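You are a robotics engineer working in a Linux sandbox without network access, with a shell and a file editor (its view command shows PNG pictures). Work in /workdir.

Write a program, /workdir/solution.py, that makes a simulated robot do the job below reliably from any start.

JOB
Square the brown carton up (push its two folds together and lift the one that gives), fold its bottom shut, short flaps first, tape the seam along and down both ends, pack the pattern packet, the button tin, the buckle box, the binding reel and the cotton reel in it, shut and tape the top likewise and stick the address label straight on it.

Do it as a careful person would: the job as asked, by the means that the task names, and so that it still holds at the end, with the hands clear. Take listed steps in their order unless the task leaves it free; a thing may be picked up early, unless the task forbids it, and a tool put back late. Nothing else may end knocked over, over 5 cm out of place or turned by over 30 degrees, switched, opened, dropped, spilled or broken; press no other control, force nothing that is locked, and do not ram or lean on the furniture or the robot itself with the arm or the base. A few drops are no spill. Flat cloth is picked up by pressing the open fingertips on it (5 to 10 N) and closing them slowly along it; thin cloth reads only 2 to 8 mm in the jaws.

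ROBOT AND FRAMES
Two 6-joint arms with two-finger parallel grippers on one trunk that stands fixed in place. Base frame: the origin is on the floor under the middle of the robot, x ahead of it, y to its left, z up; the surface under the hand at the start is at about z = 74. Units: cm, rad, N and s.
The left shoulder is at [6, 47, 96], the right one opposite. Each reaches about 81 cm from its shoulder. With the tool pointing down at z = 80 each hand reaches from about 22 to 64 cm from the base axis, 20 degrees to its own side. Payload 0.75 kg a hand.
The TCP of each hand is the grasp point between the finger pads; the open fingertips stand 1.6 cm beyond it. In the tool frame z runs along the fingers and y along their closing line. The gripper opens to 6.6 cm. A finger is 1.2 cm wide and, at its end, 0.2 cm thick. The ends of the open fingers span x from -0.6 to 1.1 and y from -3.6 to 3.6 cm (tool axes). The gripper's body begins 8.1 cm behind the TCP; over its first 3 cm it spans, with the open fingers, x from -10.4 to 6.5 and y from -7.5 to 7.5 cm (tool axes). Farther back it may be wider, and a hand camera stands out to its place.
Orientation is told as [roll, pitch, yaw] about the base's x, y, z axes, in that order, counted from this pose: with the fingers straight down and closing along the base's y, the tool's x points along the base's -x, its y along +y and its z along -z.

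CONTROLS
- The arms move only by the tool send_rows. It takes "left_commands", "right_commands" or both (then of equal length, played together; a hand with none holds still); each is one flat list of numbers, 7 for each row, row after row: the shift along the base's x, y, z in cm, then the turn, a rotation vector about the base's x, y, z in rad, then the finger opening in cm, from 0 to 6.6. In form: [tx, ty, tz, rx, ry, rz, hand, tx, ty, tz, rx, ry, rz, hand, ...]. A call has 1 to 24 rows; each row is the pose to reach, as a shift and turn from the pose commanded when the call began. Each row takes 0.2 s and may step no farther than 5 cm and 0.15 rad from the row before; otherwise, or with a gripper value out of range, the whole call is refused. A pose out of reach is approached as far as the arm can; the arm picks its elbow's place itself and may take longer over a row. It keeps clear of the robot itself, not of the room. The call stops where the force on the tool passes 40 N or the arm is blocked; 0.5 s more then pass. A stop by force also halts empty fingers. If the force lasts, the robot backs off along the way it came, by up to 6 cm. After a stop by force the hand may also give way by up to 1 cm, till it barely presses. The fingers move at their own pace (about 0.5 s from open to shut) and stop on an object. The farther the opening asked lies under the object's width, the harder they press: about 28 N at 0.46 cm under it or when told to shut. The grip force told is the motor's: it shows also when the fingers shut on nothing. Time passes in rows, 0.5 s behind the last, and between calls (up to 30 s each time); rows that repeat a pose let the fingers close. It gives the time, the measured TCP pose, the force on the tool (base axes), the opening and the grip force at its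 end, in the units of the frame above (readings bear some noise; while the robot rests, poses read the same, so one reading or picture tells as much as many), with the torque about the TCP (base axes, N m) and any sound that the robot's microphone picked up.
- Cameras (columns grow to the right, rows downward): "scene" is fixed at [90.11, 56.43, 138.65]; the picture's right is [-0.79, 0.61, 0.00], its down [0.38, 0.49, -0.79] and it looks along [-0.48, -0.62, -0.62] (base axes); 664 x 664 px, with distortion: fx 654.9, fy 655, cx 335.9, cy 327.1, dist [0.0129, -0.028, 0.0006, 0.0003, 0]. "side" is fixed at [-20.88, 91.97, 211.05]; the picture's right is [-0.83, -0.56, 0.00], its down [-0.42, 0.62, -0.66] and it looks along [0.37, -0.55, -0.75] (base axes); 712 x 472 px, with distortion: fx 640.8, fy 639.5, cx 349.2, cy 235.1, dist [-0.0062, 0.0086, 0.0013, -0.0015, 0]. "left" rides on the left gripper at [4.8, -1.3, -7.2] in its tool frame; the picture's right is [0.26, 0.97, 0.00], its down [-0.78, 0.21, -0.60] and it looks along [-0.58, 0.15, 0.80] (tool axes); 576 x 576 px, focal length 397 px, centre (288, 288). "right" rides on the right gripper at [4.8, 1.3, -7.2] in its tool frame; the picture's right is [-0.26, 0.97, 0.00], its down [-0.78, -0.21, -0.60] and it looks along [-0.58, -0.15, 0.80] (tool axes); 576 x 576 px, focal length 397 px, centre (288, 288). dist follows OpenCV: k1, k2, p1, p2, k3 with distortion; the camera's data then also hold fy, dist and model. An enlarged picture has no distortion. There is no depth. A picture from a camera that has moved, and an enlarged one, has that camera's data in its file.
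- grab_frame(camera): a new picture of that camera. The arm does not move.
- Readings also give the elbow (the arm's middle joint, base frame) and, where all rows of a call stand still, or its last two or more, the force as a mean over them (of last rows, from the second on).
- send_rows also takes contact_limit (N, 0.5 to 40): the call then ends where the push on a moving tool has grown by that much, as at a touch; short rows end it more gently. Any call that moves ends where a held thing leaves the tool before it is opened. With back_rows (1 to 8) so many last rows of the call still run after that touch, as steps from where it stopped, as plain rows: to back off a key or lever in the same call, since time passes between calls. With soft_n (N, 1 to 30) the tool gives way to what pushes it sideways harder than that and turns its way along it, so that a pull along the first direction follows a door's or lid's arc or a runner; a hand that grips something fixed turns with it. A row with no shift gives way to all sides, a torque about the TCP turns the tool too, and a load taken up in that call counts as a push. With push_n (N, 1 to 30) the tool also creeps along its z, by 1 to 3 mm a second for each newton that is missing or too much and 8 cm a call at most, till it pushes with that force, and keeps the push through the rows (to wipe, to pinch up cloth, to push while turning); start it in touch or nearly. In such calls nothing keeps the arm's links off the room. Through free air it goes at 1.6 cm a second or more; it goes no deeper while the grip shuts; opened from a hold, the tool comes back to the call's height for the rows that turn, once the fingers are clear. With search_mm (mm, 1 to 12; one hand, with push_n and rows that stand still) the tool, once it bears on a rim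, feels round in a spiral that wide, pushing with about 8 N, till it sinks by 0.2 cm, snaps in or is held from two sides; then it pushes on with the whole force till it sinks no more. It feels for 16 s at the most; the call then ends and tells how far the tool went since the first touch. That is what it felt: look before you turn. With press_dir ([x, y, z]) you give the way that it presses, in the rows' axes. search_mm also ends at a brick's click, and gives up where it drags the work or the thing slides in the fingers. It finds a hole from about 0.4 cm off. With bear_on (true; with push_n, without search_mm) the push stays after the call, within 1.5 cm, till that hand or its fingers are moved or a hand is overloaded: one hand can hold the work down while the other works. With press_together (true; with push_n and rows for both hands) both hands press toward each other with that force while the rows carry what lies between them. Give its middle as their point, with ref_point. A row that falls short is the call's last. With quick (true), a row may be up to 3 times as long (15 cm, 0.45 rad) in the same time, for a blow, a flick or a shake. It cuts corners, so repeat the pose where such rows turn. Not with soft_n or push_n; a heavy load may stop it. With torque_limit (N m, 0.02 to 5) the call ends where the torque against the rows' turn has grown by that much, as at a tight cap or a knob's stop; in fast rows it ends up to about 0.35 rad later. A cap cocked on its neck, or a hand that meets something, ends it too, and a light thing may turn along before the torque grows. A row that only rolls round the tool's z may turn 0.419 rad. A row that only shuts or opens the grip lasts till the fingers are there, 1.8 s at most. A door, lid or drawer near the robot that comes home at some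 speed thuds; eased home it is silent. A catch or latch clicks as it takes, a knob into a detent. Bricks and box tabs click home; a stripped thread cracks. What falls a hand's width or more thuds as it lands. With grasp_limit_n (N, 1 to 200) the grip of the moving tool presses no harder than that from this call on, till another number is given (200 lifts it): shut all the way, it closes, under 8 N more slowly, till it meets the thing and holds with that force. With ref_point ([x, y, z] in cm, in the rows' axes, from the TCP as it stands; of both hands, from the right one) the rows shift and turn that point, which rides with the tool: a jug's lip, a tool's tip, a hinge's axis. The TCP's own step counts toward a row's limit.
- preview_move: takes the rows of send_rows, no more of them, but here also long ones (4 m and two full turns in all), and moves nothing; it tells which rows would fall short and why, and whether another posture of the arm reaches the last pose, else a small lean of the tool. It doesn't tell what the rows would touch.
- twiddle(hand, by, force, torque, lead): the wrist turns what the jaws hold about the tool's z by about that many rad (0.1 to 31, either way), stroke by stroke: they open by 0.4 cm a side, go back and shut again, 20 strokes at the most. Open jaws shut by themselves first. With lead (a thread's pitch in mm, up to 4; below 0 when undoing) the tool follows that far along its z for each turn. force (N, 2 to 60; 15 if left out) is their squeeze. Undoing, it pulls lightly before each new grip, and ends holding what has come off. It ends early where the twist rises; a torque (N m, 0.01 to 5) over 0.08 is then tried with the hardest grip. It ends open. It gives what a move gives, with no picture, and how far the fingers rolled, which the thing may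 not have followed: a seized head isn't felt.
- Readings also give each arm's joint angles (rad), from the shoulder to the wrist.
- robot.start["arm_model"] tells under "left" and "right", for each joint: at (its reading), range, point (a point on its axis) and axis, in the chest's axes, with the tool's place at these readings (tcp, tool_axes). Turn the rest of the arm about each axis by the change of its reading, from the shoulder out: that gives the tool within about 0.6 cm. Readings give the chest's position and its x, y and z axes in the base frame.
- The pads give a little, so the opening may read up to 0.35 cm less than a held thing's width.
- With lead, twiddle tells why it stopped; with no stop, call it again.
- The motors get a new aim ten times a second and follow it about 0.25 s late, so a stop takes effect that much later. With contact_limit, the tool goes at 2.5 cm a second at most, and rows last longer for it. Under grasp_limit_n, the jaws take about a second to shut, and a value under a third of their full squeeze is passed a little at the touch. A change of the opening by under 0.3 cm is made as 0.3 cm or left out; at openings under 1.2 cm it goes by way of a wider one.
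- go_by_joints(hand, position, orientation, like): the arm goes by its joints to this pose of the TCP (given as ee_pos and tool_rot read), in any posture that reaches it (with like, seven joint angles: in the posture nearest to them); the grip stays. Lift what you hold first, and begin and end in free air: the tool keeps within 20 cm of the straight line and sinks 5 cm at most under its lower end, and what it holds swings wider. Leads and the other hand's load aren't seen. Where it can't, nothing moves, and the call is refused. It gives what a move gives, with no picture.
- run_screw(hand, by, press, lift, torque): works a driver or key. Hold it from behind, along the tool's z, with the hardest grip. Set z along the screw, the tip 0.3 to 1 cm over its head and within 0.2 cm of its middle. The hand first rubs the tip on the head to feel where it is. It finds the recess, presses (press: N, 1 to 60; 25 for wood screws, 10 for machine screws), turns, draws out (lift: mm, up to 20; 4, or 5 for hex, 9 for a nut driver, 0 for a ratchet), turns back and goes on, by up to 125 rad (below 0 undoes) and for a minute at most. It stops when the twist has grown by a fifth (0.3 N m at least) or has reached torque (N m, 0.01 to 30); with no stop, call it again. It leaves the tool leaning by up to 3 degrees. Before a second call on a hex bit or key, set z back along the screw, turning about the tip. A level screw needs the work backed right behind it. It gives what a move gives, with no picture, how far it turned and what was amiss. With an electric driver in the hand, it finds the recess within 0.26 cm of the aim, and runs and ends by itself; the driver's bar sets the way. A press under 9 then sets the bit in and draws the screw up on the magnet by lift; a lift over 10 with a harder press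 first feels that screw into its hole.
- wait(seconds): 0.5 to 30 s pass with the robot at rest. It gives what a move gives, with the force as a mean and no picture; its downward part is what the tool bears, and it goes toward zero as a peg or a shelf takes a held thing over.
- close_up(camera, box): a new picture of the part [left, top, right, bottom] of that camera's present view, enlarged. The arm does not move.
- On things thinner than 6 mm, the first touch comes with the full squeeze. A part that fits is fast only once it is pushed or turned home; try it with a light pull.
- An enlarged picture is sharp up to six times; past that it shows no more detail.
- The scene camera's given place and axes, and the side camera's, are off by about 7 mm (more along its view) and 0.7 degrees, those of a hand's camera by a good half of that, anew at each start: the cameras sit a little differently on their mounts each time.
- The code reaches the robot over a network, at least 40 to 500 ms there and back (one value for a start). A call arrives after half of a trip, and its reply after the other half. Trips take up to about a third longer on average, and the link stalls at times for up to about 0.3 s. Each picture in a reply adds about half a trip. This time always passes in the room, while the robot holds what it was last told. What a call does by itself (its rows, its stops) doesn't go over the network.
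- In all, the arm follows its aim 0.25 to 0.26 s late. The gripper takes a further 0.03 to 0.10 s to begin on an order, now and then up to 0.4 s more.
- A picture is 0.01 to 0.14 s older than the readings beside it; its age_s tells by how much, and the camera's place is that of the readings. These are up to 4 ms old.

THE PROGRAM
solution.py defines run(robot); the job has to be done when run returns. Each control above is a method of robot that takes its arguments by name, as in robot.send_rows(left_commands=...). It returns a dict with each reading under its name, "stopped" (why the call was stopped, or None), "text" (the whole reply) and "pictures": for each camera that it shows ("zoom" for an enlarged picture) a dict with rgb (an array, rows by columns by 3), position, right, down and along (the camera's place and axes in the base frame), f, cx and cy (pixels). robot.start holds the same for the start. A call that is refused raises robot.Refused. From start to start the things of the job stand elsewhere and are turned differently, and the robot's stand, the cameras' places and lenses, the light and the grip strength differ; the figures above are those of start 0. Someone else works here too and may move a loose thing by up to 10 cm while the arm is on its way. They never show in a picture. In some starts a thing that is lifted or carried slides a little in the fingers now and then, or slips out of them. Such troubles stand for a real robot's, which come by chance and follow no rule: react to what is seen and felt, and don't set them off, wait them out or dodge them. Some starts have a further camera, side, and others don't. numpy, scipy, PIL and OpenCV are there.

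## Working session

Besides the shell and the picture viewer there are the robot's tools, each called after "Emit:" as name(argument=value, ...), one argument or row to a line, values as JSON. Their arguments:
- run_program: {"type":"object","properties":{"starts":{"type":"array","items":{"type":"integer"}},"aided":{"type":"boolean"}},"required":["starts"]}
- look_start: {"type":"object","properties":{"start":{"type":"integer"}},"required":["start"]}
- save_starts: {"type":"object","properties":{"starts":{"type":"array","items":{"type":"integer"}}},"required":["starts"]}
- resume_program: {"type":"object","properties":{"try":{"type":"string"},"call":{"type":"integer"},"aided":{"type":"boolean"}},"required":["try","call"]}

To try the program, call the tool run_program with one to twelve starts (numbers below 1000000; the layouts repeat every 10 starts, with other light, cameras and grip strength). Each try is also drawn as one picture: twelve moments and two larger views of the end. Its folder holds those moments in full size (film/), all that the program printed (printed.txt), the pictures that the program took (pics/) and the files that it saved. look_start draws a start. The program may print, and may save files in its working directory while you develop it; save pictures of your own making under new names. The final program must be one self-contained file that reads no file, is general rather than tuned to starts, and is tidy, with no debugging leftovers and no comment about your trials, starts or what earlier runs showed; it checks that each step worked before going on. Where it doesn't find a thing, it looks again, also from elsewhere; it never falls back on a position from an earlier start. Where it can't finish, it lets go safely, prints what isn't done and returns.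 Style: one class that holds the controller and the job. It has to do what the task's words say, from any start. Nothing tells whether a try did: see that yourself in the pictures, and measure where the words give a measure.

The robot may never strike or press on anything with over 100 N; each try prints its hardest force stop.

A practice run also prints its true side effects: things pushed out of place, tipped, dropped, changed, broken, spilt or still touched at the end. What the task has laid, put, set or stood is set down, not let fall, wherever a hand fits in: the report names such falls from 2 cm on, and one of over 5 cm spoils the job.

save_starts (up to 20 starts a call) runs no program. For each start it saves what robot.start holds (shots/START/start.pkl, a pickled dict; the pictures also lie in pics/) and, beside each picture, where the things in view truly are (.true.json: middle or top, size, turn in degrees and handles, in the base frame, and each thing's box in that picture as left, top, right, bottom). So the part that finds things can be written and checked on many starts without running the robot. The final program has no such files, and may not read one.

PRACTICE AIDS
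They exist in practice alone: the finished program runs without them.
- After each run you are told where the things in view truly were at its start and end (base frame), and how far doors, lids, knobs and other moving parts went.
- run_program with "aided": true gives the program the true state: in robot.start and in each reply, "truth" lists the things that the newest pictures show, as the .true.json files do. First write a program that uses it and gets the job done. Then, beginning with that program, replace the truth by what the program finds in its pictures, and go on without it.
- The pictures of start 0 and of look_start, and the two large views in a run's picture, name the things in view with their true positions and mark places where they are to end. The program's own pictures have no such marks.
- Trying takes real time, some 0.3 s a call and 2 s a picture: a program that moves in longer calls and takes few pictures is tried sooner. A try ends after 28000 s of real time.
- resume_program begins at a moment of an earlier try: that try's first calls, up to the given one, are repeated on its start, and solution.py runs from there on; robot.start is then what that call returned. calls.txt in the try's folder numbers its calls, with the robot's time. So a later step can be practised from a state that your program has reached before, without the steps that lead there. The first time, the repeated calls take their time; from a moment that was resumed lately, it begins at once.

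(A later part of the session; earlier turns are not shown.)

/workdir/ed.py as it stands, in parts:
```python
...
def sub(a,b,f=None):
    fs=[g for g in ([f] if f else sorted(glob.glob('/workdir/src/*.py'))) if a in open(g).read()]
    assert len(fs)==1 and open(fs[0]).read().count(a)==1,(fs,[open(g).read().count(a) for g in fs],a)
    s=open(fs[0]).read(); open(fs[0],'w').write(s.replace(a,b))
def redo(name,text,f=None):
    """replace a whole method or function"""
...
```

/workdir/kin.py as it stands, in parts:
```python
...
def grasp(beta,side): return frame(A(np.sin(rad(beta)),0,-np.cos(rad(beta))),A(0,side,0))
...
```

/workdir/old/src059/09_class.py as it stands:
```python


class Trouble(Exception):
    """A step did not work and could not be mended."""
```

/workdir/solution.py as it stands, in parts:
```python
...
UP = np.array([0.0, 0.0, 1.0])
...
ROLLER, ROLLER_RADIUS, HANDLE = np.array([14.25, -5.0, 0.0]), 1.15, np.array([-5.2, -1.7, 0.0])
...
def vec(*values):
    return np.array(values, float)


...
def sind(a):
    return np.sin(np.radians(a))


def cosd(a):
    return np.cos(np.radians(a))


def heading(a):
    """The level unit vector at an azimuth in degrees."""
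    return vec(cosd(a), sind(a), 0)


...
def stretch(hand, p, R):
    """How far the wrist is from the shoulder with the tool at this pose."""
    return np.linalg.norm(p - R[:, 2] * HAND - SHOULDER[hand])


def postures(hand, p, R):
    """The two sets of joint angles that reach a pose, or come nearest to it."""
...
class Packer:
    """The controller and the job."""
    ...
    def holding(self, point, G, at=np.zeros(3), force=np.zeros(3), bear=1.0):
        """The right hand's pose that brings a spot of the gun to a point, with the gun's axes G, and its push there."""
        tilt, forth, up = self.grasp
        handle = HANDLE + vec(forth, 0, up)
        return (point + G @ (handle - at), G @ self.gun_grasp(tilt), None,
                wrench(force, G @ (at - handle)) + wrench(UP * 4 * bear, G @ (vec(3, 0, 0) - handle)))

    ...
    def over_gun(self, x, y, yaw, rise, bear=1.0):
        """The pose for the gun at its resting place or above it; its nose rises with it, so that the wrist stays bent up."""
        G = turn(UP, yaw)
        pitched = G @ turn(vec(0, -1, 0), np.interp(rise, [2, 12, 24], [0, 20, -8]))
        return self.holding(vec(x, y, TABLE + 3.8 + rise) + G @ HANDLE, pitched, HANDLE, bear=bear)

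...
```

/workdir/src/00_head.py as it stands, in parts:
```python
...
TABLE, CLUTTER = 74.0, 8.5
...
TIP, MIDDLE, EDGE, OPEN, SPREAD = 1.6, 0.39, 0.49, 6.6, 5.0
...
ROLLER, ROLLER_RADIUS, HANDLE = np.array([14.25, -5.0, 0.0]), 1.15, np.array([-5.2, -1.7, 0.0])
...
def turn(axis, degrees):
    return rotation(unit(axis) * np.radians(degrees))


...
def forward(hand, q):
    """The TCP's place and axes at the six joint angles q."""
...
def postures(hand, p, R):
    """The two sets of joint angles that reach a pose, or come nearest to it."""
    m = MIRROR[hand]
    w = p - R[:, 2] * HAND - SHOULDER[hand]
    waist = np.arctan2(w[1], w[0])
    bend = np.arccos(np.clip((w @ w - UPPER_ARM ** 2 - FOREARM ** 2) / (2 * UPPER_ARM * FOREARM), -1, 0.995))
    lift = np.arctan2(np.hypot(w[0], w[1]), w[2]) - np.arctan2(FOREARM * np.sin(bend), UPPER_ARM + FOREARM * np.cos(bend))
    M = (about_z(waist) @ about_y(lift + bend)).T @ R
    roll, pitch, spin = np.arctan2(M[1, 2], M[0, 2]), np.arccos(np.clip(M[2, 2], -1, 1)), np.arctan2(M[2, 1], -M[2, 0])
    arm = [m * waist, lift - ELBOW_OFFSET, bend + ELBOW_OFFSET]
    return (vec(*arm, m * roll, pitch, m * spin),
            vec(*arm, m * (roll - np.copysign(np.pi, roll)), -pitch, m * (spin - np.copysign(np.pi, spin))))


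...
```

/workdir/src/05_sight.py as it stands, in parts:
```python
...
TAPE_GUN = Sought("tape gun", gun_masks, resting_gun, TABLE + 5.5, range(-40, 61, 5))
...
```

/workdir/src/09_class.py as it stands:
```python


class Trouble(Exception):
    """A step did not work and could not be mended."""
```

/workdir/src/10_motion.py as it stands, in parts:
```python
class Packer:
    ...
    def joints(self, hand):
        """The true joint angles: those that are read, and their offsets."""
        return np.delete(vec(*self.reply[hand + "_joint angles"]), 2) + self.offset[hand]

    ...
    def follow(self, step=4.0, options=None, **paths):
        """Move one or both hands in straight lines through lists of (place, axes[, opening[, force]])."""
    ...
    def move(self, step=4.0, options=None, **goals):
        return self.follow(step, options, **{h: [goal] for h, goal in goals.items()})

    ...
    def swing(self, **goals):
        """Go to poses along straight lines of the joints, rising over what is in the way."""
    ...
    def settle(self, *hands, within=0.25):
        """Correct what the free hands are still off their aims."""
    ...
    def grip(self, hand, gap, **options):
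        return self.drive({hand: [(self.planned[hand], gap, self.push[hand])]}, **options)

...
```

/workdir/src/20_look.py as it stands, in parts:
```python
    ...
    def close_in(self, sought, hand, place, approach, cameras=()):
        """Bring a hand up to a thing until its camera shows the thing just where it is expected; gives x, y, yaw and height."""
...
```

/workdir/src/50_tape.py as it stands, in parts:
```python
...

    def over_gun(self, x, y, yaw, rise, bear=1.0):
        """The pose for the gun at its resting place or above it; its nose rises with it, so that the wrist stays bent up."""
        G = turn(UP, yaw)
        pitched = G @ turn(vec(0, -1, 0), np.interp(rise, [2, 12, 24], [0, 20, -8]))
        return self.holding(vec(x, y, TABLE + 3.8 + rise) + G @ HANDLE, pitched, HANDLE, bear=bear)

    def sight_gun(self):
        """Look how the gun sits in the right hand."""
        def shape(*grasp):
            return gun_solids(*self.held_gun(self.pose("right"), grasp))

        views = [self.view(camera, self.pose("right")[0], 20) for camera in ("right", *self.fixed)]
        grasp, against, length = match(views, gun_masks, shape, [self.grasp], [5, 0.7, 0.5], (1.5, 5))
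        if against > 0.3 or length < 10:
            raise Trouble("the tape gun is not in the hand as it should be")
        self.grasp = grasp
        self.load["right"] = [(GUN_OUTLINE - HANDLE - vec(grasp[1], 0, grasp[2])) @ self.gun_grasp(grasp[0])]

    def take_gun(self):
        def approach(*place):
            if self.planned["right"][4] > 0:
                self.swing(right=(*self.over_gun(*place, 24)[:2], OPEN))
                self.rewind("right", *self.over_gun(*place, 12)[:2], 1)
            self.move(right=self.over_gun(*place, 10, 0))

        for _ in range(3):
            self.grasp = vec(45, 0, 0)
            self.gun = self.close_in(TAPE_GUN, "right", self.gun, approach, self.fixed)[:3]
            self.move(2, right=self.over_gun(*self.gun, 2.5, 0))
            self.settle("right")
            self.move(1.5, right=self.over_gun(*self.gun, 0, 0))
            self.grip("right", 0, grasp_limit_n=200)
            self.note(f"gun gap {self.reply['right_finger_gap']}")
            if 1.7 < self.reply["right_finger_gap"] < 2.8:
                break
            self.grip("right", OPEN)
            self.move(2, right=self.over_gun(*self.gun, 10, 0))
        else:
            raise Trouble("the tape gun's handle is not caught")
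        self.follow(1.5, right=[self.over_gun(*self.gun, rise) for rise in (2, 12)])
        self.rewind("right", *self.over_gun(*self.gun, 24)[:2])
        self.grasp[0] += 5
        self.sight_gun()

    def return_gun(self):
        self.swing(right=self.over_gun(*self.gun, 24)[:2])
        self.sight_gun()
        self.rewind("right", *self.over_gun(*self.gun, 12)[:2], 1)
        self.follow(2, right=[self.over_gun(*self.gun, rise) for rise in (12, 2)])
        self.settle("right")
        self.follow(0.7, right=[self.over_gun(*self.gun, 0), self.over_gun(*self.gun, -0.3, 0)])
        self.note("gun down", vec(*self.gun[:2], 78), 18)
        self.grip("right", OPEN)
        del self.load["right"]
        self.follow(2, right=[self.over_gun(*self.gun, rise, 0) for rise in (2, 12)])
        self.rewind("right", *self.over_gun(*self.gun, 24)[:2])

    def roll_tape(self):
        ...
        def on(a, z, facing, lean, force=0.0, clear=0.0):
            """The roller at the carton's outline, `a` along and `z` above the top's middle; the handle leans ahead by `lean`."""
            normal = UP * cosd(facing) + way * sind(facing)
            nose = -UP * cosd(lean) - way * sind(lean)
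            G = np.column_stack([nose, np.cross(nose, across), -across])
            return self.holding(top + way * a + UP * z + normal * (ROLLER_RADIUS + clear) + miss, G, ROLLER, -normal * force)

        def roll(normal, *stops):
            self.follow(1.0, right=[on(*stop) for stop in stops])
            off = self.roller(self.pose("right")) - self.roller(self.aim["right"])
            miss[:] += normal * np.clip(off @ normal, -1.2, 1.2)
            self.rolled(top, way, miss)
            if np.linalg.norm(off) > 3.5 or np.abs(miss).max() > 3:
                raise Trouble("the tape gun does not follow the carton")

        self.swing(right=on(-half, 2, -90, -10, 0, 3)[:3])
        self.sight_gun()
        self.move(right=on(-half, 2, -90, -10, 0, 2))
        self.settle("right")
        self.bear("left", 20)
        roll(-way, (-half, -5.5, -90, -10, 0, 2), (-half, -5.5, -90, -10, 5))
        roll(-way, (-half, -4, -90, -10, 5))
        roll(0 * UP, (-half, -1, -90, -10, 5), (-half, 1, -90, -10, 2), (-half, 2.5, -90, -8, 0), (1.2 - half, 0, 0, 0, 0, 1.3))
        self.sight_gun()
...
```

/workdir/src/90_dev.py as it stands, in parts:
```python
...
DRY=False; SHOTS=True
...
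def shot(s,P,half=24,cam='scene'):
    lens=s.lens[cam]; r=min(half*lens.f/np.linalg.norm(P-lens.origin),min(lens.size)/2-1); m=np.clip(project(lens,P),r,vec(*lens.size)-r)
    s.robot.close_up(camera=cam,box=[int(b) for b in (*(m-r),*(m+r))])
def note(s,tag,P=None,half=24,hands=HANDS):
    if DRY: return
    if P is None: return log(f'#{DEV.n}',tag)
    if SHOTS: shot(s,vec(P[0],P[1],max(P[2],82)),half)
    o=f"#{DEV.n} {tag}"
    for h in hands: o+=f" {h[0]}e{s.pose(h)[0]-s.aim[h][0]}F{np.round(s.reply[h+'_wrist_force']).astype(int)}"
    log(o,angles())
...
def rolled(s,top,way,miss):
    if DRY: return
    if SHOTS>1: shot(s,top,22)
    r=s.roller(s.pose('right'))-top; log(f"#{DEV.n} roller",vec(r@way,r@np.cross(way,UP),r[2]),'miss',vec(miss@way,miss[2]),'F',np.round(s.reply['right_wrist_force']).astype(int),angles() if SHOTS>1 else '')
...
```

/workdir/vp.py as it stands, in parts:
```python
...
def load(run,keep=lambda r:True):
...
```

```bash
cd /workdir && cat src/90_dev.py dry.py drymore.py ed.py exp.py mk.sh lg.sh
```

```text
# ======== development aids
import pickle, glob, copy, os, time, traceback
DRY=False; SHOTS=True
np.set_printoptions(precision=1,suppress=True,linewidth=250)
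_log=open('log.txt','w'); DEV=SimpleNamespace(s=None,n=0,truth={},fits=0,t0=time.time(),pics={})
def log(*a):
    _log.write(' '.join(f'{x:.2f}' if isinstance(x,float) else str(x) for x in a)+'\n'); _log.flush()
class Spy:
    def __init__(s,robot): s.robot=robot; s.start=robot.start; s.Refused=robot.Refused; DEV.truth={t['name']:t for t in robot.start.get('truth',[])}
    def __getattr__(s,name):
        def call(**k):
            DEV.n+=1; r=getattr(s.robot,name)(**k)
            if name not in('grab_frame','close_up'): DEV.truth={}
            DEV.truth.update({t['name']:t for t in r.get('truth',[])})
            odd=[k[:60]+':'+str(v)[:50] for k,v in r.items() if ('reach' in k or 'heard' in k or 'clear' in k or 'short' in k) and v and 'chest' not in k and 'rip' not in str(v)]
            if r.get('stopped') or odd: log(f'  !! #{DEV.n}',where(),(r['stopped'] or '')[:90],*odd)
            return r
        return call
def where():
    import sys; f=sys._getframe(2)
    while f.f_code.co_name in('call','send','drive','follow','move','swing','settle','grip','both','land','bear','rewind','park'): f=f.f_back
    return f'{f.f_code.co_name}:{f.f_lineno}'
def _short(n): return n.replace('brown carton','').replace(' flap','').replace('bottom','B').replace('top','T').replace(' ','')
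def angles():
    T={_short(n):t for n,t in DEV.truth.items() if n.startswith('brown')}; out=''
    for n in ('rightwall','leftwall','backwall'):
        if n in T: out+=f"th={T[n]['now'] if n!='backwall' else 180-T[n]['now']:.0f}"; break
    for e in 'BT':
        L=[f"{n[0]}{T[n+e]['now']:.0f}" for n in ('front','back','left','right') if n+e in T and abs(T[n+e]['now'])>=1.5]
        if L: out+=' '+e+'['+' '.join(L)+']'
    b=box_truth()
    if b: out+=f' C{b[0]} y{azimuth(b[1])%180:.0f}'+(f' TILT{np.degrees(np.arccos(abs(b[2][2]))):.0f}' if 0.05<abs(b[2][2])<0.9986 else '')
    return out
def shot(s,P,half=24,cam='scene'):
    lens=s.lens[cam]; r=min(half*lens.f/np.linalg.norm(P-lens.origin),min(lens.size)/2-1); m=np.clip(project(lens,P),r,vec(*lens.size)-r)
    s.robot.close_up(camera=cam,box=[int(b) for b in (*(m-r),*(m+r))])
def note(s,tag,P=None,half=24,hands=HANDS):
    if DRY: return
    if P is None: return log(f'#{DEV.n}',tag)
    if SHOTS: shot(s,vec(P[0],P[1],max(P[2],82)),half)
    o=f"#{DEV.n} {tag}"
    for h in hands: o+=f" {h[0]}e{s.pose(h)[0]-s.aim[h][0]}F{np.round(s.reply[h+'_wrist_force']).astype(int)}"
    log(o,angles())
Packer.note=note
def rolled(s,top,way,miss):
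    if DRY: return
    if SHOTS>1: shot(s,top,22)
    r=s.roller(s.pose('right'))-top; log(f"#{DEV.n} roller",vec(r@way,r@np.cross(way,UP),r[2]),'miss',vec(miss@way,miss[2]),'F',np.round(s.reply['right_wrist_force']).astype(int),angles() if SHOTS>1 else '')
Packer.rolled=rolled
def box_truth():
    """centre, a (toward the carton's left wall), t (toward its top), theta"""
    for n in ('left','right','back'):
        w=DEV.truth.get('brown carton %s wall'%n)
        if not w: continue
        c=vec(*w['centre']); k=unit(vec(*w['axis'])); d=unit(vec(*w['pivot'])-c); th=w['now']
        if n=='left': t=-k; d=turn(t,-1.3)@d; a=turn(t,th-180)@d; return c-a*11.18,a,t,th
        if n=='right': t=-k; d=turn(t,-1.3)@-d; a=turn(t,th-180)@d; return c+a*11.18,a,t,th
        t=-k; th=180-th; a=turn(t,-0.9)@-d; return c-turn(t,180-th)@a*7.68,a,t,th
_seen=Packer.seen
def seen(s,camera,picture):
    v=_seen(s,camera,picture); v.camera=camera; v.rgb=picture['rgb']; v.call=DEV.n
    if 'dist' in picture:
        K=[np.array([[v.f,0,v.centre[0]],[0,fy,v.centre[1]],[0,0,1]]) for fy in (picture['fy'],v.f)]; v.rgb=cv2.undistort(v.rgb,K[0],vec(*picture['dist']),None,K[1])
    return v
Packer.seen=seen
def overlay(views,solids,masks=None):
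    ims=[]
    for v in views:
        im=v.rgb.copy()
        for so in solids: cv2.polylines(im,[cv2.convexHull((np.clip(project(v,so),-1e4,1e4)*8-4).round().astype(np.int32))],True,(255,0,255),1,cv2.LINE_AA,3)
        ims.append(cv2.resize(im,None,fx=480/len(im),fy=480/len(im),interpolation=cv2.INTER_AREA))
    cv2.imwrite(f'fit_{DEV.n:04d}.jpg',np.hstack(ims)[...,::-1])
def keep(tag,views,**more):
    with open('views.pkl','ab') as f: pickle.dump(dict(n=DEV.n,tag=tag,truth=DEV.truth,views=[{k:(cv2.imencode('.jpg',x,[1,96])[1] if k=='rgb' else x) for k,x in vars(v).items() if k not in('light','red','yellow','samples')}|{'hidden':np.packbits(np.isnan(v.light))} for v in views],white=dict(DEV.s.white),**more),f)
_match=match
def match(views,masks,shape,guesses,spread,margin):
    x,against,length=_match(views,masks,shape,guesses,spread,margin); err=''
    overlay(views,shape(*x)); keep(shape.__name__,views,x=x,guesses=guesses,spread=spread,margin=margin,rim=DEV.s.rim)
    b=box_truth()
    if masks is card_masks and b:
        c,a,t,th=b; c0=np.mean(shape(*x)[::3],axis=(0,1)); th=180-th if t[2]<-0.7 else th
        err=f'err{vec(*(c0-c),(x[2]-azimuth(a)+90)%180-90,(x[3] if len(x)>3 else 2)-th)} '+angles()
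    if masks is not card_masks:
        c=np.mean(shape(*x)[0],axis=0); t=min((t for t in DEV.truth.values() if 'centre' in t and not t['name'].startswith('brown') and ('gun' in t['name'])==(masks is gun_masks)),key=lambda t:np.linalg.norm(c-t['centre']),default=None)
        if t and masks is gun_masks:
            c,G=(vec(*x[:2],x[3]),turn(UP,x[2])) if len(x)==4 else DEV.s.held_gun(DEV.s.pose('right'),x); err=f"gun err{(c-t['centre'])@G} tilt {np.degrees(np.arccos(G[2,2])):.0f}/{t['tilt']} yaw {t['yaw']}"
        elif t: err=f"{t['name']} err{c-t['centre']} yaw {t['yaw']}"
    log(f'#{DEV.n} fit',x,f'v{len(views)} {against:.2f} L{length:.0f}',err); return x,against,length
def save(s,name):
    pickle.dump({k:v for k,v in s.__dict__.items() if k not in('robot','reply')},open(f'state_{DEV.n:04d}.pkl','wb')); log(f'== #{DEV.n} {name} t{s.reply["time"]:.0f} real{time.time()-DEV.t0:.0f}')
def fresh(robot):
    DEV.s=Packer(Spy(robot)); return DEV.s
def resumed(robot,run,call):
    s=DEV.s=Packer.__new__(Packer); s.__dict__.update(pickle.load(open(f'/workdir/runs/{run}/state_{call:04d}.pkl','rb'))); s.robot=Spy(robot); s.reply=robot.start; DEV.n=call
    if DRY: robot.take(s); s.reply=robot.r
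    return s
def play(s,first=0,last=None):
    for name,step in s.steps()[first:last]:
        if not DRY: save(s,name)
        try: step()
        except Exception as why: log('TROUBLE',name,repr(why)[:200],[f'{f.name}:{f.lineno}' for f in traceback.extract_tb(why.__traceback__)][1:]); return False
    if not DRY: save(s,'end')
    return True
# python3 dry.py [starts] [v]erbose [r]ender [q]uiet about hands
import solution as m,fake,sys,numpy as np
from vis import flat_from_truth
from solution import vec,heading,azimuth,UP,turn,block,disc
m.DRY=True; P=m.Packer; O=dict(P.__dict__); R='r' in sys.argv; CARD=(150,122,90)
def install(S,f):
    c,al,T=flat_from_truth(S%10); w=c+al*7.5; L=T['address label']
    gun=vec(*(vec(*L['centre'])+m.turn(UP,L['yaw']+91)@vec(-2.7,13,0))[:2],L['yaw']+100); P.T=T
    f.things={'carton':[(p,CARD) for p in m.lying(w[0],w[1],azimuth(al))],'gun':list(zip(m.resting_gun(*gun),[(160,108,55),(165,65,60)]))}
    f.things['board']=[(block(vec(*T['button tin']['centre'][:2],74.45),np.eye(3),(34,34,0.9)),(78,82,87))] if 0 else []
    def dr(s,fold,left,by): O['drag'](s,fold,left,by); s.rim=s.rim+left*by*0.83
    def locate(s,shape,g,*a,**k):
        f.things['carton']=[(p,CARD) for p in shape(*g[0])]; return O['locate'](s,shape,g,*a,**k) if R else vec(*g[0])
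    P.drag=dr; P.locate=locate
    if not R:
        def calibrate(s): s.park(*m.HANDS); s.rim=vec(w[0],w[1],74); s.along=al; s.free=np.ones(m.GRID.shape[:2],bool)
        P.calibrate=calibrate
    try: import drymore; drymore.install(m,f,T,gun,O,R)
    except ImportError: pass
for S in [int(a) for a in sys.argv[1:] if a.isdigit()] or range(10):
    print('start',S); f=fake.Fake(S,m,'v' in sys.argv); install(S,f); f.near=1.5 if 'q' in sys.argv else 4.5
    m.run(f)
    print('  calls',f.n,'time',round(f.t),*[l for l in open('log.txt') if 'TROUBLE' in l][-1:])
import numpy as np
def install(m,f,T,gun,O,R):
    P=m.Packer
    def find(s,sought,*a,**k):
        n=sought.name
        if n=='flat carton': return O['find'](s,sought,*a,**k)
        return gun if 'gun' in n else m.vec(*T[n]['centre'][:2],T[n]['yaw']+90*('label' in n))
    def match(views,masks,shape,guesses,spread,margins):
        return m._match(views,masks,shape,guesses,spread,margins) if masks is m.card_masks else (m.vec(*guesses[0]),0,100)
    def grip(s,hand,gap,**k):
        r=O['grip'](s,hand,gap,**k)
        import sys; fr=sys._getframe(1)
        if gap==0: f.held[hand]=2.2 if fr.f_code.co_name=='take_gun' else fr.f_locals['good'].size[1] if 'good' in fr.f_locals else 0; s.reply[hand+'_finger_gap']=f.held[hand]
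        return r
    f.held={}; P.find=find; m.match=match; P.grip=grip
    if not R: P.view=lambda s,*a,**k: None; P.fixed=[]
import glob
def sub(a,b,f=None):
    fs=[g for g in ([f] if f else sorted(glob.glob('/workdir/src/*.py'))) if a in open(g).read()]
    assert len(fs)==1 and open(fs[0]).read().count(a)==1,(fs,[open(g).read().count(a) for g in fs],a)
    s=open(fs[0]).read(); open(fs[0],'w').write(s.replace(a,b))
def redo(name,text,f=None):
    """replace a whole method or function"""
    import re
    for g in ([f] if f else sorted(glob.glob('/workdir/src/[0-8]*.py'))):
        s=open(g).read(); m=re.search(r'^(    @staticmethod\n)?( *)def %s\(.*\n((\2 .*)?\n)*'%name,s,re.M) if name else None
        if m and len(m.group(2))<=4:
            old=m.group(0); tail=old[len(old.rstrip('\n')):]
            open(g,'w').write(s[:m.start()]+(text.strip('\n')+tail if text.strip() else '')+s[m.end():]); return
    raise KeyError(name)
def run(robot):
    s=fresh(robot); play(s)
#!/bin/bash
cd /workdir; cat src/[0-9]*.py exp.py > solution.py; python3 -c "import solution"
#!/bin/bash
# logs of the newest run; optional start number
n=$(ls runs | tail -1 | cut -d_ -f1); for d in runs/${n}_start${1:-*}; do echo "# $d"; sed 's/array//g; s/  */ /g; s/\[ /[/g; s/ \]/]/g; s/\. / /g; s/\.\]/]/g; s/-0 /0 /g' $d/log.txt; done
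```

```bash
cd /workdir && ./mk.sh && cat fake.py && cat > t40.py <<'E'
import solution as m, numpy as np
from solution import *
np.set_printoptions(precision=2,suppress=True,linewidth=200)
s=m.Packer.__new__(m.Packer); s.grasp=vec(45,0,0)
for L,g in enumerate([(47,-40,6),(49,-38,9),(41,-27,5),(45,-33,10),(47,-34,7),(49,-27,9),(51,-29,14),(44,-35,10),(44,-27,11),(43,-42,9)]):
    print(L,g)
    for rise in (0,12,24):
        p,R=s.over_gun(*g,rise)[:2]; print('   ',rise,*postures('right',p,R),round(stretch('right',p,R),1))
s.grasp=vec(50,0,0); way=heading(149); top=vec(38,-7,91.9); across=np.cross(way,UP); half=11.35
for a,z,facing,lean in [(-half,2,-90,-10),(-half,-5.5,-90,-10),(0,0,0,10),(half,0,0,55),(half,-5.5,90,55),(half+8,5,90,30)]:
    normal = UP * cosd(facing) + way * sind(facing); nose = -UP * cosd(lean) - way * sind(lean)
    G = np.column_stack([nose, np.cross(nose, across), -across]); p,R=s.holding(top + way * a + UP * z + normal * 1.15, G, ROLLER)[:2]
    print(a,z,lean,p,postures('right',p,R)[0],round(stretch('right',p,R),1))
E
python3 t40.py
```

```text
# kinematic stand-in for the robot: reports reach, joint margins and wrist singularity for each call
import numpy as np, pickle, json, glob, sys
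from scipy.spatial.transform import Rotation
from scipy.spatial import cKDTree
def _box(x,y,z): return np.array(np.meshgrid(*[np.linspace(a,b,max(2,int((b-a)/0.9))) for a,b in (x,y,z)])).reshape(3,-1).T
HP=np.vstack([_box((-1,1),(-3.6,3.6),(-3,1.6)),_box((-2,2),(-4.5,4.5),(-8,-3)),_box((-2.8,2.8),(-7.5,7.5),(-12,-8.1)),_box((2,6.5),(-2.3,2.3),(-9,-6.5)),_box((-10.4,-3),(-2.2,2.2),(-14,-10)),_box((-3.5,3.5),(-3.5,3.5),(-23,-12))])
HT=cKDTree(HP)
def apart(a,b): return HT.query((b[0]+HP[::3]@b[1].T-a[0])@a[1])[0].min() if np.linalg.norm(a[0]-b[0])<35 else 20
class Fake:
    class Refused(Exception): pass
    def __init__(s,S,mod,verbose=False,start=None):
        s.m=mod; s.v=verbose; s.start=start or pickle.load(open(f'/workdir/shots/{S}/start.pkl','rb')); s.r=dict(s.start); s.n=0; s.t=0
        T={}
        for f in glob.glob(f'/workdir/shots/{S}/pics/*.true.json'):
            for t in json.load(open(f))['things']: T[t['name']]=t
        s.start['truth']=s.r['truth']=list(T.values())
        s.q={h:np.delete(np.array(s.r[h+'_joint angles']),2) for h in mod.HANDS}; s.c={h:mod.forward(h,s.q[h]) for h in s.q}; s.trace=[]
    def send_rows(s,**k):
        m=s.m; s.n+=1; bad=''; n=0; tr={}
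        for h in m.HANDS:
            if h+'_commands' not in k: continue
            rows=np.array(k[h+'_commands']).reshape(-1,7); n=len(rows); p0,R0=s.c[h]; W=[];Q=[];J=[]; pp,RR=p0,R0; tr[h]=[]
            for r in rows:
                p,R=p0+r[:3],m.rotation(r[3:6])@R0
                assert np.linalg.norm(p-pp)<5 and np.linalg.norm(m.rotvec(R@RR.T))<0.15; pp,RR=p,R
                q=m.nearest_posture(h,p,R,s.q[h]); J.append(np.abs(q-s.q[h]).max()); s.q[h]=q; W.append(m.stretch(h,p,R)); Q.append(q); tr[h].append((p,R,r[6]))
            s.c[h]=(p,R); Q=np.array(Q); rm=min(m.room(q) for q in Q); sg=np.abs(Q[:,4]).min()
            if s.v or max(W)>59.7 or rm<0.05 or sg<0.3 or max(J)>0.45: bad+=f' {h[0]}: w{max(W):.1f} room{rm:.2f} q4 {sg:.2f} jump{max(J):.2f} q={np.round(q,2).tolist()}'
            s.r[h+'_ee_pos']=list(p); s.r[h+'_tool_rot']=list(Rotation.from_matrix(R@np.diag([-1.,1,-1])).as_euler('xyz')); s.r[h+'_joint angles']=list(np.insert(q,2,0)); s.r[h+'_finger_gap']=r[6] or s.held.get(h,0)
        d=min(apart(*[tr[h][i] if h in tr else s.c[h] for h in m.HANDS]) for i in range(n))
        if d<s.near: bad+=f' HANDS {d:.1f} apart'
        s.trace.append(tr); s.t+=n*0.2+0.8; s.r['time']=s.t; s.r['stopped']=None; s.r['text']=''
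        if bad:
            f=sys._getframe()
            while f.f_code.co_name in('send_rows','send','drive','follow','move','swing','settle','grip','both','call','park'): f=f.f_back
            print(f'  call {s.n} {f.f_code.co_name}:{f.f_lineno}',bad)
        return dict(s.r)
    def go_by_joints(s,hand,position,orientation,like):
        m=s.m; R=Rotation.from_euler('xyz',orientation).as_matrix()@np.diag([-1.,1,-1]); p=np.array(position); q=s.q[hand]=m.nearest_posture(hand,p,R,np.delete(like,2)); s.c[hand]=(p,R)
        s.r[hand+'_joint angles']=list(np.insert(q,2,0)); s.r[hand+'_ee_pos']=list(p); s.r[hand+'_tool_rot']=list(orientation); s.n+=1; s.t+=3; return dict(s.r)
    def grab_frame_(s): pass
    def close_up(s,**k): return dict(s.r)
    def grab_frame(s,**k): return dict(s.r,pictures=s.start['pictures'])
    def wait(s,**k): return dict(s.r)
def take(s,p): s.c=dict(p.sent); s.q=dict(p.planned); s.r.update({h+'_joint angles':list(np.insert(p.planned[h]-p.offset[h],2,0)) for h in s.q})
Fake.take=take
# crude renderer: s.things = {name: [(solid, colour)]}
import cv2
def render(s,cam,box=None):
    m=s.m; pic={k:v for k,v in s.start['pictures'][cam].items() if k not in('dist','fy','model')}; H,W=pic['rgb'].shape[:2]; L=m.DEV.s.lens[cam]
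    v=m.SimpleNamespace(origin=L.origin,axes=L.axes,f=L.f,centre=L.centre); extra=[]
    if cam in m.HANDS:
        p,R=m.forward(cam,s.q[cam]); v.origin,v.axes=p+R@v.origin,R@v.axes; extra=[(p+f@R.T,(30,30,30)) for f in m.fingers(s.r[cam+'_finger_gap'],7)]
    if box is not None:
        k=min(W/(box[2]-box[0]),H/(box[3]-box[1])); v.f=v.f*k; v.centre=(v.centre-(np.array(box[:2])+box[2:])/2)*k+(W/2,H/2)
    im=np.full((H,W,3),200,np.uint8); cast=np.exp([m.DEV.s.white[cam][0],0,-m.DEV.s.white[cam][1]])
    for solid,col in sorted(sum(s.things.values(),[]),key=lambda x:x[0][:,2].max())+extra:
        if ((solid-v.origin)@v.axes[:,2]).min()>1: cv2.fillConvexPoly(im,cv2.convexHull((np.clip(m.project(v,solid),-1e4,1e4)*8-4).round().astype(np.int32)),col,8,3)
    pic.update(rgb=np.clip(im*cast,0,255).astype(np.uint8),f=v.f,cx=v.centre[0],cy=v.centre[1],position=v.origin,right=v.axes[:,0],down=v.axes[:,1],along=v.axes[:,2]); return pic
Fake.grab_frame=lambda s,camera: dict(pictures={camera:render(s,camera)},text='')
Fake.close_up=lambda s,camera,box: dict(pictures={'zoom':render(s,camera,box)},text='')
0 (47, -40, 6)
    0 [ 0.15  0.39  2.58 -3.09  0.61 -0.01] [ 0.15  0.39  2.58  0.05 -0.61  3.13] 22.6
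    12 [ 0.16  0.02  2.72 -3.07  0.74 -0.03] [ 0.16  0.02  2.72  0.07 -0.74  3.11] 18.4
    24 [ 0.14 -0.34  2.2  -0.04  0.64 -3.08] [ 0.14 -0.34  2.2   3.1  -0.64  0.06] 32.6
1 (49, -38, 9)
    0 [ 0.18  0.41  2.49 -3.12  0.55 -0.01] [ 0.18  0.41  2.49  0.03 -0.55  3.13] 24.9
    12 [ 0.18  0.07  2.64 -3.11  0.7  -0.01] [ 0.18  0.07  2.64  0.03 -0.7   3.13] 20.7
    24 [ 0.17 -0.26  2.13 -0.02  0.63 -3.11] [ 0.17 -0.26  2.13  3.12 -0.63  0.03] 34.4
2 (41, -27, 5)
    0 [ 0.81  0.4   2.55 -2.26  0.65 -0.22] [ 0.81  0.4   2.55  0.88 -0.65  2.93] 23.4
    12 [ 0.94  0.06  2.66 -2.07  0.89 -0.41] [ 0.94  0.06  2.66  1.07 -0.89  2.73] 20.3
    24 [ 0.75 -0.33  2.19 -0.53  0.82 -2.2 ] [ 0.75 -0.33  2.19  2.61 -0.82  0.94] 32.9
3 (45, -33, 10)
    0 [ 0.42  0.39  2.58 -2.84  0.62 -0.07] [ 0.42  0.39  2.58  0.3  -0.62  3.07] 22.5
    12 [ 0.47  0.02  2.72 -2.75  0.76 -0.17] [ 0.47  0.02  2.72  0.39 -0.76  2.98] 18.5
    24 [ 0.4  -0.35  2.21 -0.22  0.66 -2.79] [ 0.4  -0.35  2.21  2.92 -0.66  0.35] 32.5
4 (47, -34, 7)
    0 [ 0.39  0.4   2.52 -2.8   0.58 -0.1 ] [ 0.39  0.4   2.52  0.34 -0.58  3.04] 24.1
    12 [ 0.44  0.06  2.66 -2.71  0.74 -0.19] [ 0.44  0.06  2.66  0.43 -0.74  2.95] 20.1
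    24 [ 0.36 -0.29  2.16 -0.24  0.66 -2.76] [ 0.36 -0.29  2.16  2.9  -0.66  0.39] 33.8
5 (49, -27, 9)
    0 [ 0.56  0.46  2.34 -2.5   0.49 -0.28] [ 0.56  0.46  2.34  0.64 -0.49  2.86] 28.9
    12 [ 0.63  0.16  2.48 -2.46  0.71 -0.33] [ 0.63  0.16  2.48  0.68 -0.71  2.81] 25.1
    24 [ 0.54 -0.14  2.   -0.36  0.69 -2.55] [ 0.54 -0.14  2.    2.79 -0.69  0.59] 37.5
6 (51, -29, 14)
    0 [ 0.41  0.47  2.33 -2.86  0.44 -0.13] [ 0.41  0.47  2.33  0.28 -0.44  3.01] 29.4
    12 [ 0.44  0.17  2.48 -2.85  0.65 -0.15] [ 0.44  0.17  2.48  0.29 -0.65  2.99] 25.3
    24 [ 0.4  -0.12  1.98 -0.16  0.64 -2.89] [ 0.4  -0.12  1.98  2.98 -0.64  0.25] 38.0
7 (44, -35, 10)
    0 [ 0.35  0.38  2.64 -2.94  0.66 -0.04] [ 0.35  0.38  2.64  0.2  -0.66  3.11] 20.9
    12 [ 0.39 -0.02  2.78 -2.86  0.77 -0.11] [ 0.39 -0.02  2.78  0.28 -0.77  3.03] 16.7
    24 [ 0.33 -0.4   2.25 -0.15  0.66 -2.89] [ 0.33 -0.4   2.25  2.99 -0.66  0.25] 31.3
8 (44, -27, 11)
    0 [ 0.65  0.41  2.5  -2.54  0.59 -0.18] [ 0.65  0.41  2.5   0.6  -0.59  2.96] 24.6
    12 [ 0.73  0.07  2.64 -2.42  0.78 -0.31] [ 0.73  0.07  2.64  0.72 -0.78  2.83] 20.9
    24 [ 0.61 -0.28  2.15 -0.39  0.71 -2.5 ] [ 0.61 -0.28  2.15  2.76 -0.71  0.64] 34.0
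9 (43, -42, 9)
    0 [0.02 0.37 2.71 2.99 0.72 0.01] [ 0.02  0.37  2.71 -0.15 -0.72 -3.13] 18.6
    12 [-0.02 -0.07  2.86  2.91  0.79  0.09] [-0.02 -0.07  2.86 -0.23 -0.79 -3.05] 14.4
    24 [ 0.03 -0.49  2.31  0.12  0.68  2.95] [ 0.03 -0.49  2.31 -3.02 -0.68 -0.2 ] 29.7
-11.35 2 -10 [ 54.4  -16.85 112.48] [ 0.38  0.45  0.89  0.53  1.33 -0.58] 57.0
-11.35 -5.5 -10 [ 54.4  -16.85 104.98] [ 0.38  0.41  1.19  0.59  1.09 -0.74] 53.3
0 0 10 [ 37.89  -6.93 112.78] [ 0.92  0.08  1.42 -0.08  0.94 -0.15] 49.7
11.35 0 55 [ 16.24   6.08 106.91] [ 1.72  0.49  1.22 -1.13  1.41  0.5 ] 52.8
11.35 -5.5 55 [ 15.25   6.67 100.26] [ 1.73  0.57  1.31 -1.16  1.36  0.66] 51.5
19.35 5 30 [ 14.54   7.1  115.39] [ 1.67  0.45  0.85 -0.77  1.48  0.37] 57.4
```

```bash
cd /workdir && cat > /tmp/e.py <<'E'
from ed import *
sub("-1, 0.995))","-1, 0.95))")
redo("over_gun",'''
    def over_gun(self, x, y, yaw, rise, bear=1.0):
        """The pose for the gun at its resting place or above it, as little askew as the forearm's range allows."""
        def pose(askew, rise):
            G = turn(UP, yaw + askew) @ turn(vec(0, -1, 0), np.interp(rise, [2, 12], [0, 18]))
            return self.holding(vec(x, y, TABLE + 3.8 + rise) + turn(UP, yaw) @ HANDLE, G, HANDLE, bear=bear)

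        def cost(askew):
            rolls = vec(*(postures("right", *pose(askew, rise)[:2])[0][3] for rise in (0, 12)), now if abs(now) > 2.5 else np.nan)
            return abs(askew - 0.1) + 99 * (np.abs(rolls[:2] - self.offset["right"][3]).max() > 2.96 or np.nanmax(rolls) - np.nanmin(rolls) > 3)

        now = self.planned["right"][3]
        return pose(min(range(-15, 16), key=cost), rise)

    def swing_gun(self, goal):
        """Carry the gun between its resting place and the carton, by way of a high pose well off the carton."""
        roll = (self.planned["right"][3] + postures("right", *goal[:2])[0][3]) / 2
        self.swing(right=forward("right", vec(0.1 - 0.2 * roll, -0.2, 1.9, roll, 0.9, 0)))
        self.swing(right=goal[:2])
''')
redo("take_gun",'''
    def take_gun(self):
        def approach(*place):
            self.swing(right=(*self.over_gun(*place, 10)[:2], OPEN))

        for _ in range(3):
            self.grasp = vec(45, 0, 0)
            self.gun = self.close_in(TAPE_GUN, "right", self.gun, approach, self.fixed)[:3]
            self.move(2, right=self.over_gun(*self.gun, 2.5, 0))
            self.settle("right")
            self.move(1.5, right=self.over_gun(*self.gun, 0, 0))
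            self.grip("right", 0, grasp_limit_n=200)
            self.note(f"gun gap {self.reply['right_finger_gap']} q {self.joints('right')}")
            if 1.7 < self.reply["right_finger_gap"] < 2.8:
                break
            self.grip("right", OPEN)
            self.move(2, right=self.over_gun(*self.gun, 10, 0))
        else:
            raise Trouble("the tape gun's handle is not caught")
        self.follow(1.5, right=[self.over_gun(*self.gun, rise) for rise in (2, 12)])
        self.grasp[0] += 5
        self.sight_gun()
''')
redo("return_gun",'''
    def return_gun(self):
        self.swing_gun(self.over_gun(*self.gun, 12))
        self.sight_gun()
        self.follow(2, right=[self.over_gun(*self.gun, rise) for rise in (12, 2)])
        self.settle("right")
        self.follow(0.7, right=[self.over_gun(*self.gun, 0), self.over_gun(*self.gun, -0.3, 0)])
        self.note("gun down", vec(*self.gun[:2], 78), 18)
        self.grip("right", OPEN)
        del self.load["right"]
        self.follow(2, right=[self.over_gun(*self.gun, rise, 0) for rise in (2, 12)])
''')
sub("self.swing(right=on(-half, 2, -90, -10, 0, 3)[:3])","self.swing_gun(on(-half, 2, -90, -10, 0, 3))")
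sub("            self.rolled(top, way, miss)\n","            self.rolled(top, way, miss)\n")
sub("""    if DRY: return
    if SHOTS>1: shot(s,top,22)""","""    if DRY: miss[:]=0; s.aim['right']=s.pose('right'); DEV.dry_off=True; return
    if SHOTS>1: shot(s,top,22)""","src/90_dev.py")
sub("""            self.rolled(top, way, miss)
""","""            self.rolled(top, way, miss, off)
""")
sub("def rolled(s,top,way,miss):\n    if DRY: miss[:]=0; s.aim['right']=s.pose('right'); DEV.dry_off=True; return","def rolled(s,top,way,miss,off):\n    if DRY: miss[:]=0; off[:]=0; return","src/90_dev.py")
E
python3 /tmp/e.py 2>&1 || PYTHONPATH=. python3 /tmp/e.py; grep -n "Trouble" src/09_class.py; ./mk.sh && timeout 550 python3 dry.py 0 9 q | cut -c1-220
```

```text
3:class Trouble(Exception):
start 0
  call 62 fold_long:1088  HANDS 1.4 apart
  call 65 take_gun:1171  r: w21.8 room0.03 q4 0.61 jump0.07 q=[0.15, 0.32, 2.6, -3.02, 0.61, -0.01]
  call 67 take_gun:1173  r: w22.2 room0.04 q4 0.64 jump0.06 q=[0.17, 0.41, 2.59, -3.01, 0.67, -0.0]
  call 68 take_gun:1174  r: w22.2 room0.04 q4 0.67 jump0.00 q=[0.17, 0.41, 2.59, -3.01, 0.67, -0.0]
  call 81 roll_tape:1229  HANDS 1.2 apart
  call 83 roll_tape:1232  HANDS 1.0 apart
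  call 122 spread:1315  HANDS 1.5 apart
  call 216 fold_long:1088  l: w44.6 room0.64 q4 0.17 jump0.13 q=[1.18, 0.58, 1.68, -0.87, 0.48, 1.29]
  call 219 take_gun:1171  r: w21.9 room0.04 q4 0.59 jump0.07 q=[0.16, 0.31, 2.6, -3.01, 0.59, -0.02]
  call 221 take_gun:1173  r: w22.3 room0.04 q4 0.64 jump0.06 q=[0.17, 0.41, 2.59, -3.01, 0.67, -0.0]
  call 222 take_gun:1174  r: w22.3 room0.04 q4 0.67 jump0.00 q=[0.17, 0.41, 2.59, -3.01, 0.67, -0.0]
  call 237 roll_tape:1232  HANDS 1.2 apart
  call 269 label:1424  r: w54.2 room0.09 q4 0.43 jump0.46 q=[1.36, 0.77, 1.13, 2.11, -1.75, 0.48]
  call 273 label:1430  r: w56.5 room0.03 q4 1.77 jump0.05 q=[1.46, 0.83, 0.94, 2.13, -1.8, 0.45]
  call 274 label:1431  r: w54.7 room0.03 q4 1.53 jump0.21 q=[1.24, 0.15, 2.02, 2.07, -1.53, 0.67]
  calls 283 time 631
start 9
  call 62 fold_long:1088  HANDS 1.5 apart
  call 82 roll_tape:1229  HANDS 1.3 apart
  call 84 roll_tape:1232  HANDS 1.0 apart
  call 123 spread:1315  HANDS 1.5 apart
  call 216 fold_long:1088  l: w44.6 room0.64 q4 0.17 jump0.13 q=[1.18, 0.58, 1.68, -0.87, 0.48, 1.29]
  call 238 roll_tape:1232  HANDS 1.2 apart
  call 270 label:1424  r: w54.2 room0.09 q4 0.41 jump0.57 q=[1.36, 0.77, 1.12, 2.11, -1.75, 0.48]
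  call 274 label:1430  r: w56.5 room0.03 q4 1.77 jump0.05 q=[1.46, 0.83, 0.94, 2.13, -1.8, 0.45]
  call 275 label:1431  r: w54.7 room0.03 q4 1.53 jump0.21 q=[1.24, 0.15, 2.02, 2.07, -1.53, 0.67]
  calls 284 time 640
```

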